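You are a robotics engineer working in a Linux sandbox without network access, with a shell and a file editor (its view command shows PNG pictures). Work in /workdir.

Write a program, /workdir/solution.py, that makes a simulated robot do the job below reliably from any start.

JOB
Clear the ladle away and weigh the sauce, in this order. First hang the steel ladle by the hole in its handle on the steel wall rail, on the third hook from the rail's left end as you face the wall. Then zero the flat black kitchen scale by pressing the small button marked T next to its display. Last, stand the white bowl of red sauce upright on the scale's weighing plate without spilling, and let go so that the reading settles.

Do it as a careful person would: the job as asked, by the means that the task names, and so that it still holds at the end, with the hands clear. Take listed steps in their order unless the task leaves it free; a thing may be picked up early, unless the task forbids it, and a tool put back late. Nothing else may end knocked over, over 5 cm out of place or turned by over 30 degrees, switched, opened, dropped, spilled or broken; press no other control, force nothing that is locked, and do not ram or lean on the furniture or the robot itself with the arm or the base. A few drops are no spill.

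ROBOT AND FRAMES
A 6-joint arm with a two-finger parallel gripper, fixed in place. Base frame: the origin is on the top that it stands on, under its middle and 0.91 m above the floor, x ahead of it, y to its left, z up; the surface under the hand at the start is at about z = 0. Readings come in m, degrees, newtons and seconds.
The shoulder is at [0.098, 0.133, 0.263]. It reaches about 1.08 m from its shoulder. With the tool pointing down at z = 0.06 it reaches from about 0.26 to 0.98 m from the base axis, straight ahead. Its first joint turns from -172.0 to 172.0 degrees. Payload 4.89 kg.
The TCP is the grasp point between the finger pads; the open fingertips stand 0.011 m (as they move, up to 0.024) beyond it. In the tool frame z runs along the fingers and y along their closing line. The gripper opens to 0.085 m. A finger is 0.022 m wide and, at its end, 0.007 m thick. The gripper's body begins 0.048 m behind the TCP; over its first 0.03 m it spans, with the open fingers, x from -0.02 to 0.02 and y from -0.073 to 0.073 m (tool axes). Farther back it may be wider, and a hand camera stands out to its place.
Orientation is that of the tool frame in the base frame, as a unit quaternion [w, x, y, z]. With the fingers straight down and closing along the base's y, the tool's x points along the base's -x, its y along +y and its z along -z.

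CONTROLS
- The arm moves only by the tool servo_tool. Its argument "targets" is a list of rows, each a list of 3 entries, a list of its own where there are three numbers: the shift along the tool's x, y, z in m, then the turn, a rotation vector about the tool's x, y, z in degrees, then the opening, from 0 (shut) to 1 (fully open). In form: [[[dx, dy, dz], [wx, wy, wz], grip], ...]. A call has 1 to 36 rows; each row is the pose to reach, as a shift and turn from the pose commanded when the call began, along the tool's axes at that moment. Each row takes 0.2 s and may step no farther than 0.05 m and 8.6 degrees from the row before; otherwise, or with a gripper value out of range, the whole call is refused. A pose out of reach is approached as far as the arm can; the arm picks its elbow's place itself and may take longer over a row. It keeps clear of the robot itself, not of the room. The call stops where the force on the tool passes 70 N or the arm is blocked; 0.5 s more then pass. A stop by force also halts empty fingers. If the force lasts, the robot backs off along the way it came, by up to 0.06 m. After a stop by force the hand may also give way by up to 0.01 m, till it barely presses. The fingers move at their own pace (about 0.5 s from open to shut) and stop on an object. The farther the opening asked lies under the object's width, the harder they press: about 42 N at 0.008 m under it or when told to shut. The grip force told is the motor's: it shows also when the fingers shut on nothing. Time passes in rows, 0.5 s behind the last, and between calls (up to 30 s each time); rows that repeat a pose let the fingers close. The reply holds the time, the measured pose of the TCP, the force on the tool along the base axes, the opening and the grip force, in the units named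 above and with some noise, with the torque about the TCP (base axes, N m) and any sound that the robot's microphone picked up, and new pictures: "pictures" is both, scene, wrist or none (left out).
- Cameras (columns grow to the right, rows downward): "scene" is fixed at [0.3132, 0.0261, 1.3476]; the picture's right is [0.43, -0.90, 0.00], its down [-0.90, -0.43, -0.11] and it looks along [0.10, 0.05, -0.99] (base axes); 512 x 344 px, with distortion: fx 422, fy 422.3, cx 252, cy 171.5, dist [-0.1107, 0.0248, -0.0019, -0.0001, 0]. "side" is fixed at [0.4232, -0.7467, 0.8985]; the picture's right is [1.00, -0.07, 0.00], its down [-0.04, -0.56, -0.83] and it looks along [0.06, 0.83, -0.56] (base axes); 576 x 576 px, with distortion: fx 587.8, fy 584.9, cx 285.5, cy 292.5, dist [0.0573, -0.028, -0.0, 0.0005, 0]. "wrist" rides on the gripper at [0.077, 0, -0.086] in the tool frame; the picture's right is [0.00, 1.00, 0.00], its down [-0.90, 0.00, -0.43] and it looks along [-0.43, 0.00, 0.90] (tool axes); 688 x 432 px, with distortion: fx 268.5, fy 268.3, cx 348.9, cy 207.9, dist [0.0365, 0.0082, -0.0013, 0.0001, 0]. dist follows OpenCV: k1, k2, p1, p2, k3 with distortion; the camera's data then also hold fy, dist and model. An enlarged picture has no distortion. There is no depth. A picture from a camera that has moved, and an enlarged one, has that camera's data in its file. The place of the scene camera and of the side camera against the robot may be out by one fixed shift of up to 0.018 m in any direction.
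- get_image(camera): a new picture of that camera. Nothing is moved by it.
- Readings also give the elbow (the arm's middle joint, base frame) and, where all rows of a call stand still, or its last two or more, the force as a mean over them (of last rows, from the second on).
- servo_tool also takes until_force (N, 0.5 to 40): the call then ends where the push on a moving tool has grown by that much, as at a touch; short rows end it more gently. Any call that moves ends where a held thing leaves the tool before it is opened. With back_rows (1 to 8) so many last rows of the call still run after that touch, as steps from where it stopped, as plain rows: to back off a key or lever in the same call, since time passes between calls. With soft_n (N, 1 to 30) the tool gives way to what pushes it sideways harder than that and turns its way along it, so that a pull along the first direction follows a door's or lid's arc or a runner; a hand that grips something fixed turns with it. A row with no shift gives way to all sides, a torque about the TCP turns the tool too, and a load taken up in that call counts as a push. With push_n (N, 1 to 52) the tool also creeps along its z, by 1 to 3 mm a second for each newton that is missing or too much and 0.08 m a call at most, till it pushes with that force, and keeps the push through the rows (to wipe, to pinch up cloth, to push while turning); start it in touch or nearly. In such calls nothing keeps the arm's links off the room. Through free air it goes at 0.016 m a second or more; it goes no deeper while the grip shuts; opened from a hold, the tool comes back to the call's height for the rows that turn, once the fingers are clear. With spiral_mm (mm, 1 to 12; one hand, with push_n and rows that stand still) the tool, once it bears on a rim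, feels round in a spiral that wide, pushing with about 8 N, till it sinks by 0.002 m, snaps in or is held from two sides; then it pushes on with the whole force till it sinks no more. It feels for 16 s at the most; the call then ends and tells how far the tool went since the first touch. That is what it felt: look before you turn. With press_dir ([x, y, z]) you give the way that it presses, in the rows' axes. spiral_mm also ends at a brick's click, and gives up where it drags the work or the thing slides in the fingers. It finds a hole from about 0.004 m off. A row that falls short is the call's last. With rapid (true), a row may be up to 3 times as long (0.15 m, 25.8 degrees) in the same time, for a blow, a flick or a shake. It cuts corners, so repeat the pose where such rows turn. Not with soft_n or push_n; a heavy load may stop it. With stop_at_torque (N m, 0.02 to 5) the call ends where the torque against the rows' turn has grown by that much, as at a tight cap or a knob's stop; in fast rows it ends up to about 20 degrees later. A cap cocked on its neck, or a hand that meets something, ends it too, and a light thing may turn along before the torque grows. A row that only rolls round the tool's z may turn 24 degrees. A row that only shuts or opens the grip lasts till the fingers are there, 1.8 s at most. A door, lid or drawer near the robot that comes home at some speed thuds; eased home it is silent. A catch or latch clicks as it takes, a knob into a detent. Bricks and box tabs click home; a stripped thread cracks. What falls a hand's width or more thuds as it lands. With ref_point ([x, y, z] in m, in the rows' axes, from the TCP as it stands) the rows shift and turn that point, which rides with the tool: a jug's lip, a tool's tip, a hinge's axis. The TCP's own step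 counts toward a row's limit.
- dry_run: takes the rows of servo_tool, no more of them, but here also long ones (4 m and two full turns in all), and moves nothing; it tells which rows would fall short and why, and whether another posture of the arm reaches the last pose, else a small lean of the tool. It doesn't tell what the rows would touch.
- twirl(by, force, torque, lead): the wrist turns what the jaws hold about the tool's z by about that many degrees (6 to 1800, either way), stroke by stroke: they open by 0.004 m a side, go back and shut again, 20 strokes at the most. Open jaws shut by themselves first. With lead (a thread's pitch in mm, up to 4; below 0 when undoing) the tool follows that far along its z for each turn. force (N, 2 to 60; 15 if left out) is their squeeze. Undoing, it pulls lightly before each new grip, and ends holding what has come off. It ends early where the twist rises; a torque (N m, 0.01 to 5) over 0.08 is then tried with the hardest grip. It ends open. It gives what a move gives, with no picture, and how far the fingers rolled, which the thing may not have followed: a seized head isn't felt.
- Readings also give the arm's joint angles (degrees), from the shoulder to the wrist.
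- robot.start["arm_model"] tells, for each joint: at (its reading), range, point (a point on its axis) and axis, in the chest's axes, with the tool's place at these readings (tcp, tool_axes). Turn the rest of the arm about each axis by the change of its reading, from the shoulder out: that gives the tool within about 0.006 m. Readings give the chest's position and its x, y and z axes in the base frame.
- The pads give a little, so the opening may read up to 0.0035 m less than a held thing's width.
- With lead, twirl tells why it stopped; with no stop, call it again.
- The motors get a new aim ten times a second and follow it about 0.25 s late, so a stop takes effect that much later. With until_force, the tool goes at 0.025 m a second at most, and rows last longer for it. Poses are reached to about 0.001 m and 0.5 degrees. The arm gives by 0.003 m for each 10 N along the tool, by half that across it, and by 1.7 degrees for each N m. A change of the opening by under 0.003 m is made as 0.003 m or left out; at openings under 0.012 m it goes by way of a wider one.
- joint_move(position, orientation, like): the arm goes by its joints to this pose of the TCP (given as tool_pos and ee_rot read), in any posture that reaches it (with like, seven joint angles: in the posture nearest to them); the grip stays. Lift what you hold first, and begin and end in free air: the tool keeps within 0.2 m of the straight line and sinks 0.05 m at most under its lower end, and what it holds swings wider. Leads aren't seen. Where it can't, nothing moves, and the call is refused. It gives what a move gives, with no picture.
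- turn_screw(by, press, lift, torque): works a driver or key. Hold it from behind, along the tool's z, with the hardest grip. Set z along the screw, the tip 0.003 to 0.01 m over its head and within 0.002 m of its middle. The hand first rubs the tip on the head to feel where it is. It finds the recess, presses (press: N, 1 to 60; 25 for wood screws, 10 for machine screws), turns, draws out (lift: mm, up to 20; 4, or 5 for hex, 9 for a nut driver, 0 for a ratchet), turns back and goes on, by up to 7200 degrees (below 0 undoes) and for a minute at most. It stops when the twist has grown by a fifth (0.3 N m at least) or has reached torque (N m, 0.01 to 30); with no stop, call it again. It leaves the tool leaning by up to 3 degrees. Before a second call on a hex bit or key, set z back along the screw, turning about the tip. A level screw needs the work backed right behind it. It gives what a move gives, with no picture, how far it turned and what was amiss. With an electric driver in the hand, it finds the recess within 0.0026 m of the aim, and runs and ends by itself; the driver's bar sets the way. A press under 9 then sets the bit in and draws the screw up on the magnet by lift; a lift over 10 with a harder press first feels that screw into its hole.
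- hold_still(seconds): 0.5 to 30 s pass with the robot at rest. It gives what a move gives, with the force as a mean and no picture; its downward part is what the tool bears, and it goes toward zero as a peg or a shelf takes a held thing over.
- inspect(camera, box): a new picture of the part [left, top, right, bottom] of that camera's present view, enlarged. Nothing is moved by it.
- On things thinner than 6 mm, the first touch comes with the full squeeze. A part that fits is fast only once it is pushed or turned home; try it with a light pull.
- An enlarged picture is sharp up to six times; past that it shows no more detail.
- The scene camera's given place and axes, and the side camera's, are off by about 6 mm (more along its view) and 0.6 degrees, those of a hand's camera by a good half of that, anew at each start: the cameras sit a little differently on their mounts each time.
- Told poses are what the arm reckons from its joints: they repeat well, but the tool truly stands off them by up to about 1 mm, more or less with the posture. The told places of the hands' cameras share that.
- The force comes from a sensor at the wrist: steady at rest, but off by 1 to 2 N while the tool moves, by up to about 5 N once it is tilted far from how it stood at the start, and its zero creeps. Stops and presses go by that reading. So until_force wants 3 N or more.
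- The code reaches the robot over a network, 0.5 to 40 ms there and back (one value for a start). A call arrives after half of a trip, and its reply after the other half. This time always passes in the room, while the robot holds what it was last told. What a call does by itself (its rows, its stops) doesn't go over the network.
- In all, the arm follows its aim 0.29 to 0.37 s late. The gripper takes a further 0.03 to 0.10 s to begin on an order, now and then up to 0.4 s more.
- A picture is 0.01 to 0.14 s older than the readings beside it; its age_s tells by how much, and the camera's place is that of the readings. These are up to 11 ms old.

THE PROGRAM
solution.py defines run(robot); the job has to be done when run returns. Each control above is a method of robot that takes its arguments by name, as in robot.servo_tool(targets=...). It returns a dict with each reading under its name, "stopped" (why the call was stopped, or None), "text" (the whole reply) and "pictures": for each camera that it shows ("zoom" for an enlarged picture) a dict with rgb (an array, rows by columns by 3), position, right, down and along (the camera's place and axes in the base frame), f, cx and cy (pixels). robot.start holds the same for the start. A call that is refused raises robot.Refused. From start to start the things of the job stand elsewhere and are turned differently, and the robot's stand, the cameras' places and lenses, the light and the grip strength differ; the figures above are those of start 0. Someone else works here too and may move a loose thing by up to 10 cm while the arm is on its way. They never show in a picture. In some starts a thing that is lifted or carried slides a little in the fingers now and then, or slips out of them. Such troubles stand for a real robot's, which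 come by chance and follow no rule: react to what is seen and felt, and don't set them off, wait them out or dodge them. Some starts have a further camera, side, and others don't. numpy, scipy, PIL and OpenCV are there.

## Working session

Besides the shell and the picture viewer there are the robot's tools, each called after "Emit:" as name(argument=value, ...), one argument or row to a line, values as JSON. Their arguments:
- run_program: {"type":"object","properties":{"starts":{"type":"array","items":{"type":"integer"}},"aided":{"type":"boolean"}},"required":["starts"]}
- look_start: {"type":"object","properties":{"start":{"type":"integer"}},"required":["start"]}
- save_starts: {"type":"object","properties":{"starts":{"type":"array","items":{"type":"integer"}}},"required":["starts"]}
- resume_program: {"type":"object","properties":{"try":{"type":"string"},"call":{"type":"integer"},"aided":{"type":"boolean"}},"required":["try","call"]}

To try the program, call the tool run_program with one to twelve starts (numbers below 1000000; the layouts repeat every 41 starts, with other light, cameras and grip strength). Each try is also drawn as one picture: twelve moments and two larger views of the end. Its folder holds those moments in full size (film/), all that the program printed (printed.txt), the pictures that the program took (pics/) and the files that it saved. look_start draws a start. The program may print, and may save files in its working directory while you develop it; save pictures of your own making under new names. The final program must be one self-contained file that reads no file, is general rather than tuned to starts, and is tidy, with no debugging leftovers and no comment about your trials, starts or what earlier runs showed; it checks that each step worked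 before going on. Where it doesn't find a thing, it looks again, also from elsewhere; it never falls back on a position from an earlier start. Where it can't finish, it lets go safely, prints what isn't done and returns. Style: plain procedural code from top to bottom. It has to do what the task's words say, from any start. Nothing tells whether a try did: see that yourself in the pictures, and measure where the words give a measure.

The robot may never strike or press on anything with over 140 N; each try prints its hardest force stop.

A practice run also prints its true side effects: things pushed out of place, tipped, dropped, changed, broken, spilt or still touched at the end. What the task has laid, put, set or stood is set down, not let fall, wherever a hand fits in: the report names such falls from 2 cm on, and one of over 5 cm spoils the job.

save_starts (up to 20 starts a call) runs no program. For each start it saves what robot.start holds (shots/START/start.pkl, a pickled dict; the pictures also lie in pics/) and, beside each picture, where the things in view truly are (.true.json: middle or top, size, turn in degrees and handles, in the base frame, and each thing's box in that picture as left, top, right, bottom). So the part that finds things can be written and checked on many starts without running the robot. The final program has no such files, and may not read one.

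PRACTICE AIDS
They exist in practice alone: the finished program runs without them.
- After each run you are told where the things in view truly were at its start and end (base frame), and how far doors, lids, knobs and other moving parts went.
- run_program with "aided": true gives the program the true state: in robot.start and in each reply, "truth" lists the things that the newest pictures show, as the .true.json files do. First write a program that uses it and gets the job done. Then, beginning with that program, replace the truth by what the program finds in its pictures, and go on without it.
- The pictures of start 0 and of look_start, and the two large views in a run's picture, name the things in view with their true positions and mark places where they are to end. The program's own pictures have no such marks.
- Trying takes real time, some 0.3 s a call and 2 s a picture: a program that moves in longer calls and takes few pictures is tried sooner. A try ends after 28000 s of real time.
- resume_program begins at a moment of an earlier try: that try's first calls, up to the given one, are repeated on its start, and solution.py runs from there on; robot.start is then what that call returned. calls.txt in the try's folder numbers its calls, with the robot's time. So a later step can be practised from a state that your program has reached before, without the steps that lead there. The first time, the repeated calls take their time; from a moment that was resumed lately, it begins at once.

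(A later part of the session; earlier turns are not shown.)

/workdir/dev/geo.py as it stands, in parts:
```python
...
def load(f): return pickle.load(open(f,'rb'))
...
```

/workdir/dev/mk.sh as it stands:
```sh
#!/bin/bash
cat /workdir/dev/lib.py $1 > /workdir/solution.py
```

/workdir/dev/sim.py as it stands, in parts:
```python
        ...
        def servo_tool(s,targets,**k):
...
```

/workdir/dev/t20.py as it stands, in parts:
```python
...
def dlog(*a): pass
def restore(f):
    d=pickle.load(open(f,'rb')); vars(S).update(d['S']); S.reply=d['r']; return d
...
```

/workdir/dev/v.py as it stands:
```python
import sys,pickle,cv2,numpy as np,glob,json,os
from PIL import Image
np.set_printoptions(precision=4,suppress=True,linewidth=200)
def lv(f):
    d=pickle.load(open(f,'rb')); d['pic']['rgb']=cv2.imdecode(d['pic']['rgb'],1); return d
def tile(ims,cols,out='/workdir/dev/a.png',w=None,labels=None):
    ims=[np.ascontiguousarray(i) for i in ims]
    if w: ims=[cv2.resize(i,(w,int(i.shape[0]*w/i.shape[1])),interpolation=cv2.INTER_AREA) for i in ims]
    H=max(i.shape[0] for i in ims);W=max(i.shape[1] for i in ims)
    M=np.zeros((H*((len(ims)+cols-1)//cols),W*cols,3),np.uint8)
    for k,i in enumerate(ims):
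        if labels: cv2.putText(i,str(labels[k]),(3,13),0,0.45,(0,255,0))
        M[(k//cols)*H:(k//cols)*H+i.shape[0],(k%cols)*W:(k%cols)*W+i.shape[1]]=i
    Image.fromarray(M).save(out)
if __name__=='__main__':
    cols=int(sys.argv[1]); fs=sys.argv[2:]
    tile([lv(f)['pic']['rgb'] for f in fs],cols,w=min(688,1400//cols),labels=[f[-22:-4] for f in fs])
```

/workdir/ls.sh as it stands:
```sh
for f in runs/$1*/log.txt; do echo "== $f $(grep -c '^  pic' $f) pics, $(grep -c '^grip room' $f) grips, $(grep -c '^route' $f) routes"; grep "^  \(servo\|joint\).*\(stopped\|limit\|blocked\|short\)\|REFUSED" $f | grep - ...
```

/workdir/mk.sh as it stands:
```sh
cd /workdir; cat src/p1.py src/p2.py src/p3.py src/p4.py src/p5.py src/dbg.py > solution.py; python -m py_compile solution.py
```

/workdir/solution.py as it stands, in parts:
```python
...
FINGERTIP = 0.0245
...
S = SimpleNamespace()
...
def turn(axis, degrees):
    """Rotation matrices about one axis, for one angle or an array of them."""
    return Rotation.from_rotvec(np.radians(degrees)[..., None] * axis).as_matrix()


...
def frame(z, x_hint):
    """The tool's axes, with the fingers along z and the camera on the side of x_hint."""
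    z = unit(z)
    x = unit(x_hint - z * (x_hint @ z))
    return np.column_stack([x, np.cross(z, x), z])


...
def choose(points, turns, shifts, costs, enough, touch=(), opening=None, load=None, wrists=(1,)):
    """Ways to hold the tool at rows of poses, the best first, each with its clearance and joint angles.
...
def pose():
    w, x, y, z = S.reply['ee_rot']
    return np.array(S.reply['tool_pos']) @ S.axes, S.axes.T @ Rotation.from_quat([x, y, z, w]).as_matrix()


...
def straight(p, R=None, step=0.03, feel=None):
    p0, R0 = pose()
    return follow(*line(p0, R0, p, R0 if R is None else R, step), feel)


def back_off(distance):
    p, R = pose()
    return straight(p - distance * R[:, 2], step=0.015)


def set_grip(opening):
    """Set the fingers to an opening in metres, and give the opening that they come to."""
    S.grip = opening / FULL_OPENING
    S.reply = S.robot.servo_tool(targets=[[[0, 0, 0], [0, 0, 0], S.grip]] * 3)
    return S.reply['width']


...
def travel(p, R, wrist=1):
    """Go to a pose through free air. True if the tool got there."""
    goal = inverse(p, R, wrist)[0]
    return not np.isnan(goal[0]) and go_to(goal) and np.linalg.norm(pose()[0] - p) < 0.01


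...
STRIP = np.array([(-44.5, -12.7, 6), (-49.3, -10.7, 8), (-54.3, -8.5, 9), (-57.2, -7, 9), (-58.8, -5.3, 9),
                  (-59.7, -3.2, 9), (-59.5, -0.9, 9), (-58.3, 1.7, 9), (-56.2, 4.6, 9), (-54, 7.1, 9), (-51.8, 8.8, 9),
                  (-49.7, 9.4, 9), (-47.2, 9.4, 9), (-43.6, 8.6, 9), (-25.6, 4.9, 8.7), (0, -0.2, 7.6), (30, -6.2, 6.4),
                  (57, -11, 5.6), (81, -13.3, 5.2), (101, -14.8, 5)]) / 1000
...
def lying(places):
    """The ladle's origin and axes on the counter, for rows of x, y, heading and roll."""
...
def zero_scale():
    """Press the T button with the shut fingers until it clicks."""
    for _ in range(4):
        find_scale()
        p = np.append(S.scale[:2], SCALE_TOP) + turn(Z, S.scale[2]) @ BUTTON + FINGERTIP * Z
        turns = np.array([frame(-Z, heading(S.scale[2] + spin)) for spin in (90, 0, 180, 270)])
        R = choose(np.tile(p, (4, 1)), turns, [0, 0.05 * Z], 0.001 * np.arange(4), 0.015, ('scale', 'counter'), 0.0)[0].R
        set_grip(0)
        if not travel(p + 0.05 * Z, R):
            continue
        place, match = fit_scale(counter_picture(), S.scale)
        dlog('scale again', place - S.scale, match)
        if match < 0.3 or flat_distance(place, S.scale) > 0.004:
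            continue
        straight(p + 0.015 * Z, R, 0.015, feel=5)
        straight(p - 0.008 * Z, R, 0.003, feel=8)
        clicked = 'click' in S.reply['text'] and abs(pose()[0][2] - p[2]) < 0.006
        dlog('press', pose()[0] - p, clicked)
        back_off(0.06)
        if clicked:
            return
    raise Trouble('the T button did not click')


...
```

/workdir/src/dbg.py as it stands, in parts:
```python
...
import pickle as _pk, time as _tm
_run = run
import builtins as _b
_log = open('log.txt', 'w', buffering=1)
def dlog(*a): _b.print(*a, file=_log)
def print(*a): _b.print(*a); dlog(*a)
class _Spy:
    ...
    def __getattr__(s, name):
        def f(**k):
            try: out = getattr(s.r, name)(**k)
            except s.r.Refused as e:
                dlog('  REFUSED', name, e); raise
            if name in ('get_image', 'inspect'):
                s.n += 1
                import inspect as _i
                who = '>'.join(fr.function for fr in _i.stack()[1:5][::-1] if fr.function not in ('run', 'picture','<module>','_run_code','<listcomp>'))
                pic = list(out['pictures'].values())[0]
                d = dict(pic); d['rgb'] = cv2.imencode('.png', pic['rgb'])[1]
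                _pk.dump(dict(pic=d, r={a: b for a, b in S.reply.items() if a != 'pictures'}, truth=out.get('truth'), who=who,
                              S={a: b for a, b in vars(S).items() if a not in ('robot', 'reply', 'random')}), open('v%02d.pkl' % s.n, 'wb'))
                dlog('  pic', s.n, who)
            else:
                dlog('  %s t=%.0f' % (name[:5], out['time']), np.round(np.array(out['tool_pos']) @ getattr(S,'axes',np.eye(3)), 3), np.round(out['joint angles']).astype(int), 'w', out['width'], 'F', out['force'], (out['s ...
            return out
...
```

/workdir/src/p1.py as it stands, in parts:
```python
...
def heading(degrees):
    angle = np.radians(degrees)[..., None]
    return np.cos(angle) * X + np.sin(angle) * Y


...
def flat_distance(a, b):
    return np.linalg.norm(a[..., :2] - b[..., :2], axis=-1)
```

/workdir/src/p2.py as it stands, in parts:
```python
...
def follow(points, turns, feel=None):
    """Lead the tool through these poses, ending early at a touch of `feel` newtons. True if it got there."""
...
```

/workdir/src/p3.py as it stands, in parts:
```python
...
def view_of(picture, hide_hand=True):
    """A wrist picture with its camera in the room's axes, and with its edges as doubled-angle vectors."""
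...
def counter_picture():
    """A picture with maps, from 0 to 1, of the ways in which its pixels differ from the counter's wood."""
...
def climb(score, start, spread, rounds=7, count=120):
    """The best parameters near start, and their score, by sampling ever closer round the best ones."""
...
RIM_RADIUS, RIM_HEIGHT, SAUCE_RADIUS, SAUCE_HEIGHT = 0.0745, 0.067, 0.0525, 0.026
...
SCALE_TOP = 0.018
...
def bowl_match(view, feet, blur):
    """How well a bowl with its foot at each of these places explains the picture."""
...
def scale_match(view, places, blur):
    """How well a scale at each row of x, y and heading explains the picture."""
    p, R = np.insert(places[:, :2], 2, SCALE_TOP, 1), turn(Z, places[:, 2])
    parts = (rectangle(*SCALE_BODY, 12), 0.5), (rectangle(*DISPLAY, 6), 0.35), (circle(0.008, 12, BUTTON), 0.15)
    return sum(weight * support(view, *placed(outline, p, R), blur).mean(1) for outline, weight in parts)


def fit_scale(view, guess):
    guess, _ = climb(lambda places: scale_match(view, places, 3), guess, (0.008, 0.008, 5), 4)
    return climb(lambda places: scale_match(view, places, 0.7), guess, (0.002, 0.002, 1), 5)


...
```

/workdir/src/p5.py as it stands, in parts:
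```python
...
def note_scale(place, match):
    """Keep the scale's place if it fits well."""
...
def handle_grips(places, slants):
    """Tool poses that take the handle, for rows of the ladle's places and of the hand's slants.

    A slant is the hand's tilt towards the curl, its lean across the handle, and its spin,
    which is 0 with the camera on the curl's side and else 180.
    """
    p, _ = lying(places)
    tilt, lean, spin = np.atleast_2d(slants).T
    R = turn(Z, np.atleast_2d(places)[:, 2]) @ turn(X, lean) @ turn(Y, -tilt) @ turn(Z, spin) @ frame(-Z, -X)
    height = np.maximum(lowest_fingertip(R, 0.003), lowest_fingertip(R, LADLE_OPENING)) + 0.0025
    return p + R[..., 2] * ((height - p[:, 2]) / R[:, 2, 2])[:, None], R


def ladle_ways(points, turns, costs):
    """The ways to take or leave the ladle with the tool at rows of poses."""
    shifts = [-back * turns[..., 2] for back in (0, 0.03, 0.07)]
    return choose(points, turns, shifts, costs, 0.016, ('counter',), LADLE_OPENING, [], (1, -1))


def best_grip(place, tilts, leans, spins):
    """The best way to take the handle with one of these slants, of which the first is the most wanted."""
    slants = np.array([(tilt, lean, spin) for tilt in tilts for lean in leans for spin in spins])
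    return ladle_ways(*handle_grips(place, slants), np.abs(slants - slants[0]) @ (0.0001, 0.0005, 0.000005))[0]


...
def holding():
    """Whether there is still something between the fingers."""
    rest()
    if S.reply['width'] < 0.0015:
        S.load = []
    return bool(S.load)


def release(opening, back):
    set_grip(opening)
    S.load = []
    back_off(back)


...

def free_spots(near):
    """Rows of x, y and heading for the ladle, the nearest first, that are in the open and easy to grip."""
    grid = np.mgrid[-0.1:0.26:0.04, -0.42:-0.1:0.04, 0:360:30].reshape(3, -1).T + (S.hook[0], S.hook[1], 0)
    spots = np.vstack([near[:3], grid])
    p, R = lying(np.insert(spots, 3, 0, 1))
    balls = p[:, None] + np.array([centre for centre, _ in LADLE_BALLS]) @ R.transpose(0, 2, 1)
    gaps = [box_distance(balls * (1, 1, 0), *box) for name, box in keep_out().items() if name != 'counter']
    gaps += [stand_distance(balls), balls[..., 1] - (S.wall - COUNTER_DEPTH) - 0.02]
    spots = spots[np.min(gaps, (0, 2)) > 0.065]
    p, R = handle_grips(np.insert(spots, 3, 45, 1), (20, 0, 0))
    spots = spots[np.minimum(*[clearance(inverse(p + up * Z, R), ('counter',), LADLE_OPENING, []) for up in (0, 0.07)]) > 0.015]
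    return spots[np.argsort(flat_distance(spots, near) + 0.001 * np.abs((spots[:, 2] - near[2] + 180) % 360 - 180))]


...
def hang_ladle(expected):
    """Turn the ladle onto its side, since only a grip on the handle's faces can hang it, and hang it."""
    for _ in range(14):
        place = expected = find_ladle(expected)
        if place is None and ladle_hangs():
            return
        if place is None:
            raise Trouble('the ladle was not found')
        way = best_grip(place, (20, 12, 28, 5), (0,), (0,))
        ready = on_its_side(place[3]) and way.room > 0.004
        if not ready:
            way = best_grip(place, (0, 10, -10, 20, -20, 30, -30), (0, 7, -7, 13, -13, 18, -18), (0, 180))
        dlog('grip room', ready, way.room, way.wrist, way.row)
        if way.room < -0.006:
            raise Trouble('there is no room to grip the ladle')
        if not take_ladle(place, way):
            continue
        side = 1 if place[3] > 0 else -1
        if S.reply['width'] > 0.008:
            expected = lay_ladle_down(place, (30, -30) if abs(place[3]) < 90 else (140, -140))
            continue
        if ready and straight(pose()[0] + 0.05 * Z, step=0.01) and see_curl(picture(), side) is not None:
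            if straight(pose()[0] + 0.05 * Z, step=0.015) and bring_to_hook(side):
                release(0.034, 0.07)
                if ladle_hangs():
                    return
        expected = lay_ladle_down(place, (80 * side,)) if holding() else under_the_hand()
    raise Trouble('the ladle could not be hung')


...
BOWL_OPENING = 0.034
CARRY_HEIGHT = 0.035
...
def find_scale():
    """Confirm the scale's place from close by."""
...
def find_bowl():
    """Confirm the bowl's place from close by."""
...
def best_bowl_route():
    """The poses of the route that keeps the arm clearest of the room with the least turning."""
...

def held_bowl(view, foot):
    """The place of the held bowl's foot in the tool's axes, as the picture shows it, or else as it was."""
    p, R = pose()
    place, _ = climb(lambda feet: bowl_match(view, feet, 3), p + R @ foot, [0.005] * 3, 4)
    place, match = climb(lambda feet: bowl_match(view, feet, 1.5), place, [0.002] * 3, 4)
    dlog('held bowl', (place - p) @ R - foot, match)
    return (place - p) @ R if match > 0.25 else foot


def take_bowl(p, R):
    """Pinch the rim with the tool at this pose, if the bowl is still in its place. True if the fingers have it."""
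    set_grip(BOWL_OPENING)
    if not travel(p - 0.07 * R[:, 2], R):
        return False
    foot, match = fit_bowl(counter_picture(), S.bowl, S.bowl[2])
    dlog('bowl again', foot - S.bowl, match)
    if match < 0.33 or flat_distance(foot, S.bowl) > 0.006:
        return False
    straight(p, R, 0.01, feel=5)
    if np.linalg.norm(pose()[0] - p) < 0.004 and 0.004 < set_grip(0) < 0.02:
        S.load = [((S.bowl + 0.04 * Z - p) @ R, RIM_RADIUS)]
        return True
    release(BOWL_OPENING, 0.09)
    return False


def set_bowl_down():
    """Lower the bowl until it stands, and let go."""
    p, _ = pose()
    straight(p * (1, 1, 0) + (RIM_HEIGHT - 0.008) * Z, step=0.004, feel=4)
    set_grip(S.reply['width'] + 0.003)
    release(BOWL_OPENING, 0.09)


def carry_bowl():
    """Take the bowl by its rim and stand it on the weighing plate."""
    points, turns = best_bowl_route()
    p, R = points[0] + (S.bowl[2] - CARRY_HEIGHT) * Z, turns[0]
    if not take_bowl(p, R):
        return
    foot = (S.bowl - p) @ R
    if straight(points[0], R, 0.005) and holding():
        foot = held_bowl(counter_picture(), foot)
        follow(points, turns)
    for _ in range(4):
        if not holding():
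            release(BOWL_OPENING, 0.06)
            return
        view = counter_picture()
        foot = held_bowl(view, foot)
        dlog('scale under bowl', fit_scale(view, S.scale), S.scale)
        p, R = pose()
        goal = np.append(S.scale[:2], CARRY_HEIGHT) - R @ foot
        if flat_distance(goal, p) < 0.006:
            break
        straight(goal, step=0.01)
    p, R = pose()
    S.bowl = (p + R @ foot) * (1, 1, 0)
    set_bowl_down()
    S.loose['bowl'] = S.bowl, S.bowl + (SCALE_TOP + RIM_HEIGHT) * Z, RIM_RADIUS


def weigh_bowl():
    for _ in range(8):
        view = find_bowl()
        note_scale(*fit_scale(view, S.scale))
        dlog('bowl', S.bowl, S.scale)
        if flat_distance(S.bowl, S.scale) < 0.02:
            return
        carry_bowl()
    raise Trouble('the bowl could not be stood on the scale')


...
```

```bash
cd /workdir; python - <<'E'
s=open('src/p5.py').read()
s=s.replace('''    A slant is the hand's tilt towards the curl, its lean across the handle, and its spin,
    which is 0 with the camera on the curl's side and else 180.
    """
    p, _ = lying(places)
    tilt, lean, spin = np.atleast_2d(slants).T
''','''    A slant is the hand's tilt towards the curl, its lean across the handle, its spin, which is 0
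    with the camera on the curl's side and else 180, and its shift along the handle.
    """
    tilt, lean, spin, shift = np.atleast_2d(slants).T
    origins, axes = lying(places)
    p = origins + (axes @ np.column_stack([shift, 0 * shift, np.interp(shift, *STRIP[12:, :2].T)])[..., None])[..., 0]
''')
s=s.replace('''def best_grip(place, tilts, leans, spins):''','''def best_grip(place, *choices):''')
s=s.replace('''    """The best way to take the handle with one of these slants, of which the first is the most wanted."""
    slants = np.array([(tilt, lean, spin) for tilt in tilts for lean in leans for spin in spins])
    return ladle_ways(*handle_grips(place, slants), np.abs(slants - slants[0]) @ (0.0001, 0.0005, 0.000005))[0]
''','''    """The best way to take the handle, given the choices for each part of the slant; the first are the most wanted."""
    slants = np.stack(np.meshgrid(*choices), -1).reshape(-1, 4)
    return ladle_ways(*handle_grips(place, slants), np.abs(slants - slants[0]) @ (0.0001, 0.0005, 0.000005, 0.2))[0]
''')
s=s.replace("handle_grips(np.insert(spots, 3, 45, 1), (20, 0, 0))","handle_grips(np.insert(spots, 3, 45, 1), (20, 0, 0, 0))")
s=s.replace("best_grip(place, (20, 12, 28, 5), (0,), (0,))","best_grip(place, (20, 12, 28, 5), 0, 0, 0)")
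s=s.replace("best_grip(place, (0, 10, -10, 20, -20, 30, -30), (0, 7, -7, 13, -13, 18, -18), (0, 180))","best_grip(place, (0, 15, -15, 30, -30), (0, 7, -7, 13, -13, 18, -18), (0, 180), (0, -0.02, 0.04))")
s=s.replace('''        if way.room < -0.006:
''','''        if way.room < 0.002 and place[1] > S.wall - 0.08:
            rake_ladle(place)
            continue
        if way.room < -0.006:
''')
s=s.replace('''def free_spots(near):''','''def rake_ladle(place):
    """Draw a ladle that lies against the wall into the open, with the shut fingertips behind its handle."""
    origin, axes = lying(place)
    handle = origin + np.insert(STRIP[14:18, :2], 1, 0, 1) @ axes[0].T
    spot, lean, tilt, spin = np.stack(np.meshgrid(range(4), (40, 50), (0, 20, -20), (0, 180)), -1).reshape(-1, 4).T
    turns = turn(X, lean) @ turn(Y, tilt) @ turn(Z, spin) @ frame(-Z, X)
    reach = np.abs(turns) @ (0.011, 0.007, FINGERTIP)
    points = np.column_stack([handle[spot, 0] - FINGERTIP * turns[:, 0, 2],
                              np.minimum(handle[spot, 1] + 0.035, S.wall - 0.002) - reach[:, 1], reach[:, 2] + 0.003])
    costs = 0.4 * np.maximum(handle[spot, 1] - S.wall + 0.02, 0) + 0.0001 * np.abs(tilt) + 0.004 * S.random.random(4)[spot]
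    above, out = 0.05 * Z, -0.07 * Y
    way = choose(points, turns, [0, above, out, above + out], costs, 0.01, ('counter', 'wall'), 0.0, wrists=(1, -1))[0]
    dlog('rake', way.room, way.wrist, spot[way.row], lean[way.row], tilt[way.row], S.wall - handle[:, 1])
    set_grip(0)
    if way.room > 0 and travel(way.p + above + out / 2, way.R, way.wrist):
        straight(way.p + above, way.R, 0.01, feel=5)
        straight(way.p, way.R, 0.01, feel=5)
        straight(pose()[0] + out, step=0.01, feel=12)
        straight(pose()[0] + above - 0.02 * out, step=0.015)


def free_spots(near):''')
s=s.replace("straight(pose()[0] + above - 0.02 * out, step=0.015)","back_off(0.06)")
open('src/p5.py','w').write(s)
s=open('src/dbg.py').read()
s=s.replace('''        def f(**k):
''','''        def f(**k):
            if name == 'hold_still' and _DROPS and len(S.load) > 1 and pose()[0][2] > 0.4:
                _DROPS[0] -= 1
                if _DROPS[0] <= 0:
                    _DROPS.pop(0); dlog('FORCED DROP')
                    s.r.servo_tool(targets=[[[0, 0, 0], [0, 0, 0], 0.2]] * 3); s.r.servo_tool(targets=[[[0, 0, 0], [0, 0, 0], 0]] * 3)
''')
s=s.replace("_run = run\n","_run = run\n_DROPS = []\n")
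open('src/dbg.py','w').write(s)
E
sh mk.sh; sed -i 's/^_DROPS = \[\]/_DROPS = [1, 1]/' solution.py; cd dev; cat > t29.py <<'E'
from t20 import *
import h
h.dlog=print
h.set_grip=lambda o:0
h.travel=lambda *a:False
d=restore('/workdir/runs/025_start25/v12.pkl'); S.load=[]
for x in (0.2,0.25,0.3,0.35,0.45,0.55):
    for yaw in (-175,5):
        print(x,yaw,end=' '); rake_ladle(np.array([x,0.3265,yaw,-106]))
E
python t29.py
```

```text
0.2 -175 rake -0.00887828905793265 -1 2 50 20 [0.0258 0.0231 0.0199 0.0176]
0.2 5 rake 0.012679066114660482 1 3 40 20 [0.0208 0.0235 0.0266 0.0289]
0.25 -175 rake 0.012679066114661148 1 0 40 20 [0.0258 0.0231 0.0199 0.0176]
0.25 5 rake 0.01267906611466026 1 1 40 20 [0.0208 0.0235 0.0266 0.0289]
0.3 -175 rake 0.012679066114660981 1 2 40 20 [0.0258 0.0231 0.0199 0.0176]
0.3 5 rake 0.012679066114661148 1 0 40 20 [0.0208 0.0235 0.0266 0.0289]
0.35 -175 rake 0.009826066357823876 1 0 40 0 [0.0258 0.0231 0.0199 0.0176]
0.35 5 rake 0.012149066825496324 1 3 40 0 [0.0208 0.0235 0.0266 0.0289]
0.45 -175 rake 0.012208879619845264 1 2 40 0 [0.0258 0.0231 0.0199 0.0176]
0.45 5 rake 0.012120780645852966 1 0 40 0 [0.0208 0.0235 0.0266 0.0289]
0.55 -175 rake 0.0054404910712193 1 3 40 0 [0.0258 0.0231 0.0199 0.0176]
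0.55 5 rake 0.00038116392998026327 1 0 40 0 [0.0208 0.0235 0.0266 0.0289]
```

Emit:
run_program(
  starts=[27,33,3,4,5],
  aided=true,
)

```text
start 27: the program ran to its end; ended at 265 s after 151 calls; force stops 0; side effects: none; picture: runs/026_start27/film.png
truly, at the start (base frame, m): sauce ladle middle [0.38, 0.014, 0.03], turned 152.0 degrees; third utensil rail hook top [0.487, -0.008, 0.515], turned -45.0 degrees; kitchen scale tare button middle [0.492, -0.575, 0.019], slid to -0.0 (shut 0.0, open 0.002); small bowl middle [0.282, -0.306, 0.034], turned 56.0 degrees; kitchen scale pan top [0.527, -0.463, 0.018], turned -45.0 degrees
truly, at the end (base frame, m): sauce ladle middle [0.496, -0.012, 0.42], turned 101.0 degrees; third utensil rail hook top [0.487, -0.008, 0.515], turned -45.0 degrees; kitchen scale tare button middle [0.492, -0.575, 0.019], slid to -0.0 (shut 0.0, open 0.002); small bowl middle [0.531, -0.46, 0.052], turned 17.0 degrees; kitchen scale pan top [0.527, -0.463, 0.018], turned -45.0 degrees; blender speed dial middle [0.647, -0.413, 0.085], turned to 0.0 degrees (shut 0.0, open 120.0); blender jug middle [0.731, -0.365, 0.253], turned -45.0 degrees; blender drive middle [0.713, -0.348, 0.147], turned to -0.0 degrees (shut 0.0, open 180.0); kitchen scale middle [0.514, -0.476, 0.009], turned -45.0 degrees; blender lid middle [0.713, -0.348, 0.362], turned -45.0 degrees; blender middle [0.713, -0.348, 0.075], turned -45.0 degrees; stand mixer head middle [0.841, -0.658, 0.286], turned to 0.0 degrees (shut 0.0, open 50.0); stand mixer beater middle [0.784, -0.715, 0.131], turned to 0.0 degrees (shut 0.0, open 180.0); mixer bowl middle [0.797, -0.728, 0.116], turned -45.0 degrees; stand mixer middle [0.833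, -0.666, 0.112], turned -45.0 degrees
truly, parts that move: kitchen scale tare button slides from 0 (shut) to 2 (open) mm: -0 at the start, -0 to 1.7 on the way, -0 at the end; top kitchen unit drawer slides from 0 (shut) to 475 (open) mm: 0 at the start, 0 to 0 on the way, 0 at the end; blender drive turns from 0 (shut) to 180 (open) degrees: -0 at the start, -0 to -0 on the way, -0 at the end; second kitchen unit drawer slides from 0 (shut) to 475 (open) mm: 0 at the start, 0 to 0 on the way, 0 at the end; blender speed dial turns from 0 (shut) to 120 (open) degrees: 0 at the start, 0 to 0 on the way, 0 at the end; spray bottle trigger turns from 0 (shut) to 20 (open) degrees: -0 at the start, -0 to -0 on the way, -0 at the end; stand mixer beater turns from 0 (shut) to 180 (open) degrees: 0 at the start, 0 to 0 on the way, 0 at the end; stand mixer head turns from 0 (shut) to 50 (open) degrees: 0 at the start, 0 to 0 on the way, 0 at the end
Done: the ladle hangs on the third hook, the scale was zeroed, and the bowl stands on it.

start 33: the program ran to its end; ended at 329 s after 186 calls; force stops 0; side effects: none; picture: runs/026_start33/film.png
truly, at the start (base frame, m): sauce ladle middle [0.458, -0.156, 0.03], turned -8.0 degrees; third utensil rail hook top [0.487, -0.078, 0.515], turned -45.0 degrees; kitchen scale tare button middle [0.387, -0.65, 0.019], slid to -0.0 (shut 0.0, open 0.002); small bowl middle [0.209, -0.288, 0.034], turned -1.0 degrees; kitchen scale pan top [0.421, -0.537, 0.018], turned -45.0 degrees
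truly, at the end (base frame, m): sauce ladle middle [0.485, -0.068, 0.42], turned -13.0 degrees; third utensil rail hook top [0.487, -0.078, 0.515], turned -45.0 degrees; kitchen scale tare button middle [0.387, -0.65, 0.019], slid to -0.0 (shut 0.0, open 0.002); small bowl middle [0.43, -0.532, 0.052], turned -36.0 degrees; kitchen scale pan top [0.421, -0.537, 0.018], turned -45.0 degrees; kitchen scale middle [0.409, -0.55, 0.009], turned -45.0 degrees; blender speed dial middle [0.647, -0.484, 0.085], turned to 0.0 degrees (shut 0.0, open 120.0); blender jug middle [0.73, -0.436, 0.253], turned -45.0 degrees; blender drive middle [0.713, -0.419, 0.147], turned to -0.0 degrees (shut 0.0, open 180.0); blender lid middle [0.713, -0.419, 0.362], turned -45.0 degrees; blender middle [0.713, -0.419, 0.075], turned -45.0 degrees
truly, parts that move: kitchen scale tare button slides from 0 (shut) to 2 (open) mm: -0 at the start, -0 to 1.8 on the way, -0 at the end; left wall cupboard door turns from 0 (shut) to 108 (open) degrees: 0 at the start, 0 to 0 on the way, 0 at the end; blender drive turns from 0 (shut) to 180 (open) degrees: -0 at the start, -0 to -0 on the way, -0 at the end; blender speed dial turns from 0 (shut) to 120 (open) degrees: 0 at the start, 0 to 0 on the way, 0 at the end; top kitchen unit drawer slides from 0 (shut) to 475 (open) mm: 0 at the start, 0 to 0 on the way, 0 at the end; second kitchen unit drawer slides from 0 (shut) to 475 (open) mm: 0 at the start, 0 to 0 on the way, 0 at the end; spray bottle trigger turns from 0 (shut) to 20 (open) degrees: -0 at the start, -0 to -0 on the way, -0 at the end; kitchen unit cupboard drawer slides from 0 (shut) to 475 (open) mm: 0 at the start, 0 to 0 on the way, 0 at the end
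Done: the ladle hangs on the third hook, the scale was zeroed, and the bowl stands on it.

start 3: the program ran to its end; ended at 316 s after 192 calls; force stops 0; side effects: none; picture: runs/026_start3/film.png
truly, at the start (base frame, m): sauce ladle middle [0.53, 0.181, 0.03], turned 93.0 degrees; third utensil rail hook top [0.4, 0.289, 0.515], turned 0.0 degrees; kitchen scale tare button middle [0.773, -0.186, 0.019], slid to -0.0 (shut 0.0, open 0.002); small bowl middle [0.418, -0.18, 0.034], turned -74.0 degrees; kitchen scale pan top [0.718, -0.082, 0.018], turned 0.0 degrees
truly, at the end (base frame, m): sauce ladle middle [0.41, 0.293, 0.421], turned 133.0 degrees; third utensil rail hook top [0.4, 0.289, 0.515], turned 0.0 degrees; kitchen scale tare button middle [0.773, -0.186, 0.019], slid to -0.0 (shut 0.0, open 0.002); small bowl middle [0.707, -0.081, 0.052], turned -76.0 degrees; kitchen scale pan top [0.718, -0.082, 0.018], turned 0.0 degrees; kitchen scale middle [0.718, -0.1, 0.009], turned 0.0 degrees; blender speed dial middle [0.8, 0.115, 0.085], turned to 0.0 degrees (shut 0.0, open 120.0); blender jug middle [0.825, 0.208, 0.253], turned 0.0 degrees; blender drive middle [0.8, 0.208, 0.147], turned to -0.0 degrees (shut 0.0, open 180.0); blender lid middle [0.8, 0.208, 0.362], turned 0.0 degrees; blender middle [0.8, 0.208, 0.075], turned 0.0 degrees; stand mixer beater middle [1.11, -0.002, 0.131], turned to 0.0 degrees (shut 0.0, open 180.0); stand mixer head middle [1.11, 0.079, 0.286], turned to 0.0 degrees (shut 0.0, open 50.0); mixer bowl middle [1.128, -0.002, 0.116], turned 0.0 degrees; kitchen unit cupboard drawer middle [0.937, -0.025, -0.132], slid to 0.0 (shut 0.0, open 0.475)
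truly, parts that move: kitchen scale tare button slides from 0 (shut) to 2 (open) mm: -0 at the start, -0 to 1.8 on the way, -0 at the end; top kitchen unit drawer slides from 0 (shut) to 475 (open) mm: 0 at the start, 0 to 0 on the way, 0 at the end; blender speed dial turns from 0 (shut) to 120 (open) degrees: 0 at the start, 0 to 0 on the way, 0 at the end; blender drive turns from 0 (shut) to 180 (open) degrees: -0 at the start, -0 to -0 on the way, -0 at the end; second kitchen unit drawer slides from 0 (shut) to 475 (open) mm: 0 at the start, 0 to 0 on the way, 0 at the end; kitchen unit cupboard drawer slides from 0 (shut) to 475 (open) mm: 0 at the start, 0 to 0 on the way, 0 at the end; stand mixer beater turns from 0 (shut) to 180 (open) degrees: 0 at the start, 0 to 0 on the way, 0 at the end; stand mixer head turns from 0 (shut) to 50 (open) degrees: 0 at the start, 0 to 0 on the way, 0 at the end
Done: the ladle hangs on the third hook, the scale was zeroed, and the bowl stands on it.

start 4: the program ran to its end; ended at 262 s after 162 calls; force stops 0; side effects: none; picture: runs/026_start4/film.png
truly, at the start (base frame, m): sauce ladle middle [0.535, 0.143, 0.03], turned -113.0 degrees; third utensil rail hook top [0.4, 0.289, 0.515], turned 0.0 degrees; kitchen scale tare button middle [0.759, -0.186, 0.019], slid to -0.0 (shut 0.0, open 0.002); small bowl middle [0.453, -0.173, 0.034], turned 19.0 degrees; kitchen scale pan top [0.704, -0.082, 0.018], turned 0.0 degrees
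truly, at the end (base frame, m): sauce ladle middle [0.411, 0.294, 0.42], turned 135.0 degrees; third utensil rail hook top [0.4, 0.289, 0.515], turned 0.0 degrees; kitchen scale tare button middle [0.759, -0.186, 0.019], slid to -0.0 (shut 0.0, open 0.002); small bowl middle [0.705, -0.082, 0.052], turned 18.0 degrees; kitchen scale pan top [0.704, -0.082, 0.018], turned 0.0 degrees; kitchen scale middle [0.704, -0.1, 0.009], turned 0.0 degrees; blender speed dial middle [0.8, 0.115, 0.085], turned to 0.0 degrees (shut 0.0, open 120.0); blender jug middle [0.825, 0.208, 0.253], turned 0.0 degrees; blender lid middle [0.8, 0.208, 0.362], turned 0.0 degrees; blender middle [0.8, 0.208, 0.075], turned 0.0 degrees; kitchen unit cupboard drawer middle [0.937, -0.025, -0.132], slid to 0.0 (shut 0.0, open 0.475); stand mixer beater middle [1.11, -0.002, 0.131], turned to 0.0 degrees (shut 0.0, open 180.0); mixer bowl middle [1.128, -0.002, 0.116], turned 0.0 degrees; stand mixer head middle [1.11, 0.079, 0.286], turned to 0.0 degrees (shut 0.0, open 50.0)
truly, parts that move: kitchen scale tare button slides from 0 (shut) to 2 (open) mm: -0 at the start, -0 to 1.8 on the way, -0 at the end; blender drive turns from 0 (shut) to 180 (open) degrees: -0 at the start, -0 to -0 on the way, -0 at the end; blender speed dial turns from 0 (shut) to 120 (open) degrees: 0 at the start, 0 to 0 on the way, 0 at the end; top kitchen unit drawer slides from 0 (shut) to 475 (open) mm: 0 at the start, 0 to 0 on the way, 0 at the end; second kitchen unit drawer slides from 0 (shut) to 475 (open) mm: 0 at the start, 0 to 0 on the way, 0 at the end; kitchen unit cupboard drawer slides from 0 (shut) to 475 (open) mm: 0 at the start, 0 to 0 on the way, 0 at the end; stand mixer beater turns from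 0 (shut) to 180 (open) degrees: 0 at the start, 0 to 0 on the way, 0 at the end; stand mixer head turns from 0 (shut) to 50 (open) degrees: 0 at the start, 0 to 0 on the way, 0 at the end
Done: the ladle hangs on the third hook, the scale was zeroed, and the bowl stands on it.

start 5: the program ran to its end; ended at 234 s after 146 calls; force stops 0; side effects: none; picture: runs/026_start5/film.png
truly, at the start (base frame, m): sauce ladle middle [0.45, 0.108, 0.03], turned 75.0 degrees; third utensil rail hook top [0.35, 0.339, 0.515], turned 0.0 degrees; kitchen scale tare button middle [0.874, -0.136, 0.019], slid to -0.0 (shut 0.0, open 0.002); small bowl middle [0.456, -0.11, 0.034], turned 166.0 degrees; kitchen scale pan top [0.819, -0.032, 0.018], turned 0.0 degrees
truly, at the end (base frame, m): sauce ladle middle [0.34, 0.344, 0.42], turned 35.0 degrees; third utensil rail hook top [0.35, 0.339, 0.515], turned 0.0 degrees; kitchen scale tare button middle [0.874, -0.136, 0.019], slid to -0.0 (shut 0.0, open 0.002); small bowl middle [0.816, -0.023, 0.052], turned 168.0 degrees; kitchen scale pan top [0.819, -0.032, 0.018], turned 0.0 degrees; blender speed dial middle [0.75, 0.165, 0.085], turned to 0.0 degrees (shut 0.0, open 120.0); kitchen scale middle [0.819, -0.05, 0.009], turned 0.0 degrees; blender jug middle [0.775, 0.258, 0.253], turned 0.0 degrees; blender drive middle [0.75, 0.258, 0.147], turned to -0.0 degrees (shut 0.0, open 180.0); blender lid middle [0.75, 0.258, 0.362], turned 0.0 degrees; stand mixer beater middle [1.06, 0.048, 0.131], turned to 0.0 degrees (shut 0.0, open 180.0); stand mixer head middle [1.06, 0.129, 0.286], turned to 0.0 degrees (shut 0.0, open 50.0); blender middle [0.75, 0.258, 0.075], turned 0.0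 degrees; mixer bowl middle [1.078, 0.048, 0.116], turned 0.0 degrees; stand mixer middle [1.06, 0.118, 0.112], turned 0.0 degrees; kitchen unit cupboard drawer middle [0.887, 0.025, -0.132], slid to 0.0 (shut 0.0, open 0.475)
truly, parts that move: kitchen scale tare button slides from 0 (shut) to 2 (open) mm: -0 at the start, -0 to 1.5 on the way, -0 at the end; blender speed dial turns from 0 (shut) to 120 (open) degrees: 0 at the start, 0 to 0 on the way, 0 at the end; blender drive turns from 0 (shut) to 180 (open) degrees: -0 at the start, -0 to -0 on the way, -0 at the end; top kitchen unit drawer slides from 0 (shut) to 475 (open) mm: 0 at the start, 0 to 0 on the way, 0 at the end; second kitchen unit drawer slides from 0 (shut) to 475 (open) mm: 0 at the start, 0 to 0 on the way, 0 at the end; spray bottle trigger turns from 0 (shut) to 20 (open) degrees: -0 at the start, -0 to -0 on the way, -0 at the end; stand mixer beater turns from 0 (shut) to 180 (open) degrees: 0 at the start, 0 to 0 on the way, 0 at the end; kitchen unit cupboard drawer slides from 0 (shut) to 475 (open) mm: 0 at the start, 0 to 0 on the way, 0 at the end
Done: the ladle hangs on the third hook, the scale was zeroed, and the bowl stands on it.
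```

```bash
cd /workdir; sh ls.sh 026; for f in runs/026*/log.txt; do echo == $f; grep "^ladle\|^grip room\|^rake\|FORCED\|^press\|^held bowl\|^scale under\|^bowl " $f | cut -c1-110; done | sed 's/\([0-9]\.[0-9][0-9][0-9]\)[0-9]*/\1/g' | head -150
```

```text
== runs/026_start27/log.txt 32 pics, 3 grips, 1 routes
== runs/026_start3/log.txt 38 pics, 5 grips, 1 routes
  servo t=123 [0.515 0.126 0.113] [-14  20   0 122 123  65 -80] w 0.0 F [-1.1, -2.3, 1.4] stopped in row 20: the held thing left the tool; the commanded pose is now the m
  servo t=202 [0.521 0.138 0.079] [ -9  22   0 136 166  72 -67] w 0.0 F [-0.1, -0.3, -0.2] stopped in row 6: the held thing left the tool; the commanded pose is now the m
== runs/026_start33/log.txt 35 pics, 4 grips, 1 routes
  servo t=192 [0.411 0.188 0.13 ] [-57   2   0 147 154  70 -78] w 0.0 F [0.9, 0.8, -0.7] stopped in row 5: the held thing left the tool; the commanded pose is now the mea
== runs/026_start4/log.txt 34 pics, 4 grips, 1 routes
== runs/026_start5/log.txt 34 pics, 3 grips, 1 routes
== runs/026_start27/log.txt
ladle [   0.295    0.288 -163.634    3.791 ] 0.695
grip room False 0.035 1 9
ladle [   0.291    0.196 -147.600  -64.394] 0.593
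grip room True 0.035 1 0
FORCED DROP
FORCED DROP
ladle [   0.295    0.148 -128.081  -46.853] 0.553
ladle [   0.294    0.148 -128.944  -45.951 ] 0.590
grip room True 0.030 1 0
press room 0.016 1 5
press [ 0.000  0.000 -0.003] True
bowl [ 0.416 -0.014  0.    ] [ 0.698  0.048 -0.310]
bowl again [-0.002  -0.000  0.    ] 0.662
held bowl [0.002 0.002 0.001] 0.482
held bowl [-0.000  0.001  0.001] 0.459
scale under bowl (array([ 0.698,  0.047, -0.364]), np.float64(0.194)) [ 0.698  0.048 -0.310
bowl [0.699 0.052 0.018 ] [ 0.698  0.048 -0.310]
== runs/026_start3/log.txt
ladle [ 0.531  0.145 92.413  4.537] 0.603
grip room False 0.046 1 0
ladle [  0.525   0.139  93.142 -51.913] 0.534
grip room True 0.046 1 0
FORCED DROP
FORCED DROP
ladle [ 0.528   0.137 50.756 91.373] 0.469
ladle [ 0.528  0.137 51.488 79.539] 0.503
grip room True 0.046 1 0
ladle [ 0.523  0.142 59.124 39.147] 0.564
grip room True 0.046 1 0
ladle [  0.484   0.161  51.821  -59.933] 0.562
ladle [  0.484   0.161  52.179 -59.576] 0.554
grip room True 0.046 1 0
press room 0.031 1 5
press [ 0.000 -0.000 -0.003] True
bowl [ 0.418 -0.182   0.    ] [ 0.715 -0.081  0.528]
bowl again [-0.000  0.000  0.    ] 0.698
held bowl [-0.002  0.006  0.006] 0.462
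held bowl [0.000 0.002 0.004] 0.441
scale under bowl (array([ 0.718, -0.083,  0.447]), np.float64(0.267)) [ 0.715 -0.081  0.528
held bowl [ 0.000 -0.000 -0.000] 0.437
scale under bowl (array([ 0.716, -0.083, -0.718]), np.float64(0.198)) [ 0.715 -0.081  0.528
bowl [ 0.708 -0.082  0.018 ] [ 0.718  -0.083 -0.031]
== runs/026_start33/log.txt
ladle [ 0.400  0.198 37.444  5.131] 0.576
grip room False 0.023 1 0
ladle [ 0.412  0.153 29.910 40.973] 0.525
grip room True 0.031 1 1
FORCED DROP
FORCED DROP
ladle [ 0.413  0.194 67.592 39.597] 0.563
ladle [ 0.413  0.192 67.797 40.048] 0.558
grip room True 0.036 1 0
ladle [ 0.393  0.169 67.204  40.476] 0.593
grip room True 0.026 1 0
press room 0.024 1 5
press [ 0.000  0.000 -0.003] True
bowl [ 0.350 -0.051  0.    ] [ 0.678 -0.074  0.151]
bowl again [ 0.001 -0.001  0.    ] 0.583
held bowl [ 0.001  0.003  -0.003] 0.453
held bowl [-0.000  0.002 -0.002] 0.450
scale under bowl (array([ 0.678, -0.076, -0.253]), np.float64(0.538)) [ 0.678 -0.074  0.151
held bowl [0.000 0.000 0.    ] 0.456
scale under bowl (array([ 0.679, -0.076, -0.493]), np.float64(0.536)) [ 0.678 -0.074  0.151
bowl [ 0.680 -0.065  0.018 ] [ 0.678 -0.074  0.151]
== runs/026_start4/log.txt
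ladle [   0.546    0.186 -112.594    1.737] 0.599
grip room False 0.037 1 0
ladle [   0.539    0.159  -118.173  -63.359] 0.593
grip room True 0.029 1 1
FORCED DROP
FORCED DROP
ladle [   0.497     0.143 -123.862  -62.864] 0.555
ladle [   0.495     0.143 -123.876  -67.772] 0.568
grip room True 0.028 1 0
ladle [   0.491    0.119 -125.961  -60.366] 0.564
grip room True 0.039 1 0
press room 0.017 1 5
press [ 0.000  0.000 -0.002] True
bowl [ 0.455 -0.165  0.    ] [ 0.703 -0.069   0.476]
bowl again [ 0.000 -0.000  0.    ] 0.686
held bowl [-0.000  0.002  0.002] 0.476
held bowl [ 0.002 -0.006 -0.004] 0.458
scale under bowl (array([ 0.704 , -0.069,  0.359]), np.float64(0.213)) [ 0.703 -0.069   0.476
bowl [ 0.705 -0.069  0.018 ] [ 0.703 -0.069   0.476]
== runs/026_start5/log.txt
ladle [ 0.443  0.076 75.235  6.280] 0.635
grip room False 0.046 1 0
ladle [ 0.391  0.062 78.243 50.827] 0.519
ladle [ 0.389  0.064 77.735 63.726] 0.539
grip room True 0.021 1 0
FORCED DROP
FORCED DROP
ladle [ 0.386  0.150 99.798 39.761] 0.595
ladle [ 0.386  0.150 99.655 39.285] 0.590
grip room True 0.046 1 0
press room 0.042 1 0
press [ 0.000  0.000 -0.001] True
bowl [ 0.456 -0.110  0.    ] [ 0.819 -0.033 -0.510]
bowl again [0.001 0.002 0.    ] 0.578
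held bowl [-0.001  0.001  0.000] 0.387
held bowl [ 0.001 -0.008 -0.007] 0.418
scale under bowl (array([ 0.821, -0.033,  0.035]), np.float64(0.501)) [ 0.819 -0.033 -0.510
held bowl [ 0.000 -0.000 -0.000] 0.423
scale under bowl (array([ 0.821, -0.033,  0.003 ]), np.float64(0.501)) [ 0.819 -0.033 -0.510
bowl [ 0.815 -0.024  0.018 ] [ 0.819 -0.033 -0.510]
```

```bash
cd /workdir/dev; python - <<'E'
from v import *
fs=[]
for r in ('026_start27','026_start3','026_start33','026_start4','026_start5','025_start1'):
    c=[f for f in sorted(glob.glob(f'../runs/{r}/v*.pkl')) if 'carry_bowl>counter' in pickle.load(open(f,'rb'))['who']]
    fs.append(c[1])
tile([lv(f)['pic']['rgb'] for f in fs],3,w=460,labels=[f[-22:-4] for f in fs])
for r in sorted(glob.glob('../runs/02[0-9]*/v01.pkl')):
    A=pickle.load(open(r,'rb'))['S']['axes']; print('%.1f'%((np.degrees(np.arctan2(A[1,0],A[0,0]))+20)%45-20),end=' ')
E
```

```text
0.0 0.0 -0.5 0.0 0.0 0.0 0.0 -0.5 0.0 0.0 0.0 0.0 -0.0 -0.5 -0.0 0.0 -0.5 -1.0 0.0 
```

View /workdir/dev/a.png

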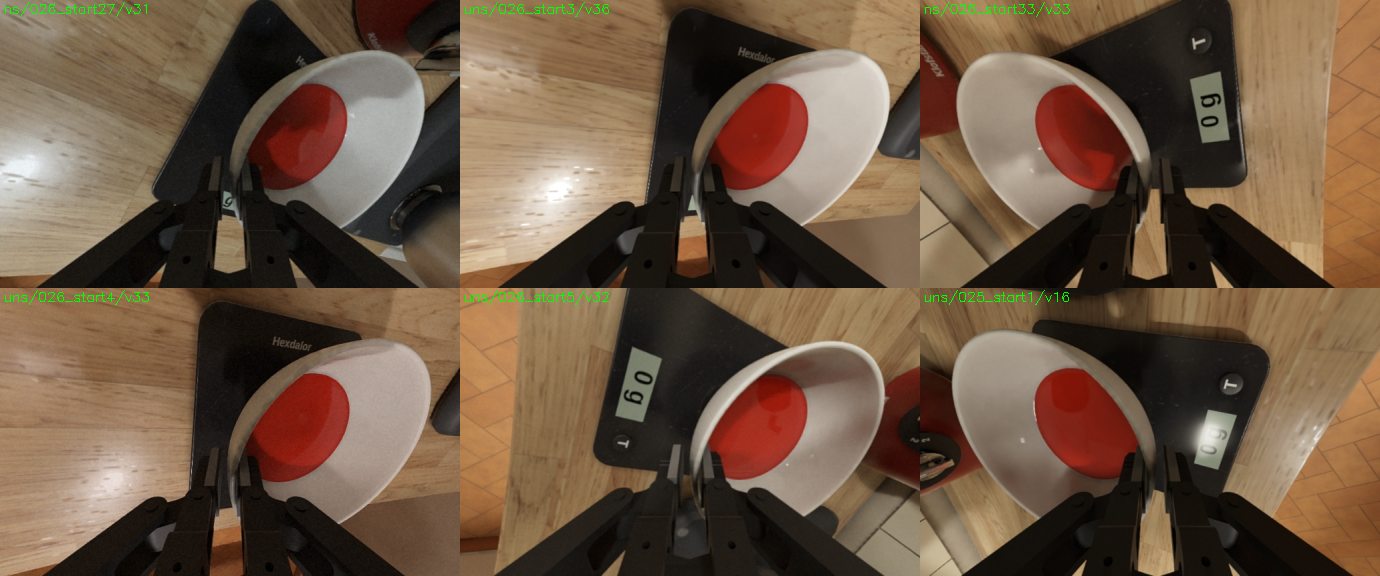

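```bash
cd /workdir; python - <<'E'
s=open('src/p5.py').read()
a=s.index('def held_bowl'); b=s.index('def take_bowl')
s=s[:a]+'''def held_bowl(view, foot):
    """The place of the held bowl's foot in the tool's axes: as it was, unless the picture shows that it has slid."""
    p, R = pose()
    place, _ = climb(lambda feet: bowl_match(view, feet, 3), p + R @ foot, [0.005] * 3, 4)
    place, match = climb(lambda feet: bowl_match(view, feet, 1.5), place, [0.002] * 3, 4)
    dlog('held bowl', (place - p) @ R - foot, match, bowl_match(view, (p + R @ foot)[None], 1.5))
    return (place - p) @ R if match > 0.25 and np.linalg.norm((place - p) @ R - foot) > 0.013 else foot


def scale_has_moved(view):
    """Whether the edges that show beside the held bowl no longer fit the scale's place."""
    places = S.scale + np.mgrid[-0.12:0.12:0.004, -0.12:0.12:0.004, 0:1].reshape(3, -1).T
    here, elsewhere = fit_scale(view, S.scale), fit_scale(view, places[scale_match(view, places, 3).argmax()])
    place, match = elsewhere if elsewhere[1] > here[1] + 0.04 else here
    dlog('scale under bowl', place - S.scale, match)
    return match < 0.12 or flat_distance(place, S.scale) > 0.012


'''+s[b:]
a=s.index('def carry_bowl'); b=s.index('def weigh_bowl')
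s=s[:a]+'''def carry_bowl():
    """Take the bowl by its rim and stand it on the weighing plate, or put it back if the scale has gone."""
    points, turns = best_bowl_route()
    p, R = points[0] + (S.bowl[2] - CARRY_HEIGHT) * Z, turns[0]
    if not take_bowl(p, R):
        return
    foot = (S.bowl - p) @ R
    arrived = straight(points[0], R, 0.005) and follow(points, turns)
    if holding():
        view = counter_picture()
        foot = held_bowl(view, foot)
        if arrived and not scale_has_moved(view):
            straight(np.append(S.scale[:2], CARRY_HEIGHT) - pose()[1] @ foot, step=0.005)
        else:
            reached = np.linalg.norm(points - pose()[0], axis=1).argmin()
            follow(points[reached::-1], turns[reached::-1])
    p, R = pose()
    S.bowl = (p + R @ foot) * (1, 1, 0)
    if holding():
        set_bowl_down()
    release(BOWL_OPENING, 0.09)
    S.loose['bowl'] = S.bowl, S.bowl + (SCALE_TOP + RIM_HEIGHT) * Z, RIM_RADIUS


'''+s[b:]
s=s.replace('''    """Lower the bowl until it stands, and let go."""''','''    """Lower the bowl until it stands, and ease the grip."""''')
s=s.replace('''    set_grip(S.reply['width'] + 0.003)
    release(BOWL_OPENING, 0.09)
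''','''    set_grip(S.reply['width'] + 0.003)
''')
s=s.replace('''        view = find_bowl()
        note_scale(*fit_scale(view, S.scale))
''','''        if scale_has_moved(find_bowl()):
            find_scale()
''') if False else s
open('src/p5.py','w').write(s)
E
cd dev; cat > t31.py <<'E'
from t20 import *
import h
rng=np.random.default_rng(1)
for r in sorted(glob.glob('../runs/02[1-9]*')):
    c=[f for f in sorted(glob.glob(f'{r}/v*.pkl')) if 'carry_bowl>counter' in pickle.load(open(f,'rb'))['who']]
    if len(c)<2: continue
    d=restore(c[1]); d['pic']['rgb']=cv2.imdecode(d['pic']['rgb'],1); v=view_of(d['pic']); s0=S.scale.copy(); out=[]
    h.dlog=lambda *a: out.append('%.2f'%a[2])
    res=[scale_has_moved(v)]
    for k in range(8):
        S.scale=s0+np.append(heading(rng.uniform(0,360))[:2]*rng.uniform(0.025,0.1),rng.uniform(-10,10)*(k%2)); res.append(scale_has_moved(v))
    print(r[8:],np.int8(res),' '.join(out))
E
python t31.py
```

```text
021_start42 [0 1 1 1 1 1 1 1 1] 0.58 0.58 0.58 0.58 0.58 0.58 0.58 0.58 0.58
021_start44 [0 1 0 1 1 1 1 1 1] 0.20 0.20 0.15 0.20 0.16 0.20 0.16 0.20 0.15
021_start46 [0 1 1 1 1 1 1 1 1] 0.54 0.54 0.54 0.54 0.54 0.54 0.54 0.54 0.54
024_start0 [0 1 1 1 1 1 1 1 1] 0.30 0.30 0.19 0.30 0.18 0.30 0.30 0.30 0.30
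024_start33 [0 1 1 1 1 1 1 1 1] 0.54 0.54 0.54 0.54 0.54 0.54 0.54 0.54 0.54
025_start1 [0 1 1 1 1 1 1 1 1] 0.56 0.56 0.56 0.56 0.56 0.56 0.56 0.56 0.56
025_start12 [0 1 1 1 1 1 1 1 1] 0.49 0.49 0.49 0.49 0.49 0.49 0.49 0.49 0.49
025_start2 [0 1 1 1 1 1 1 1 1] 0.19 0.19 0.19 0.19 0.13 0.19 0.19 0.19 0.19
025_start33 [0 1 1 1 1 1 1 1 1] 0.55 0.55 0.55 0.55 0.55 0.55 0.55 0.55 0.55
026_start27 [0 1 1 1 1 1 1 1 1] 0.19 0.19 0.15 0.16 0.12 0.19 0.15 0.19 0.12
026_start3 [0 1 1 1 1 1 1 1 1] 0.27 0.27 0.27 0.27 0.27 0.27 0.27 0.27 0.10
026_start33 [0 1 1 1 1 1 1 1 1] 0.54 0.54 0.54 0.54 0.54 0.54 0.54 0.54 0.54
026_start4 [0 1 0 1 1 1 1 1 1] 0.21 0.21 0.17 0.21 0.16 0.21 0.21 0.21 0.21
026_start5 [0 1 1 1 1 1 1 1 1] 0.50 0.50 0.50 0.50 0.50 0.50 0.50 0.50 0.50
```

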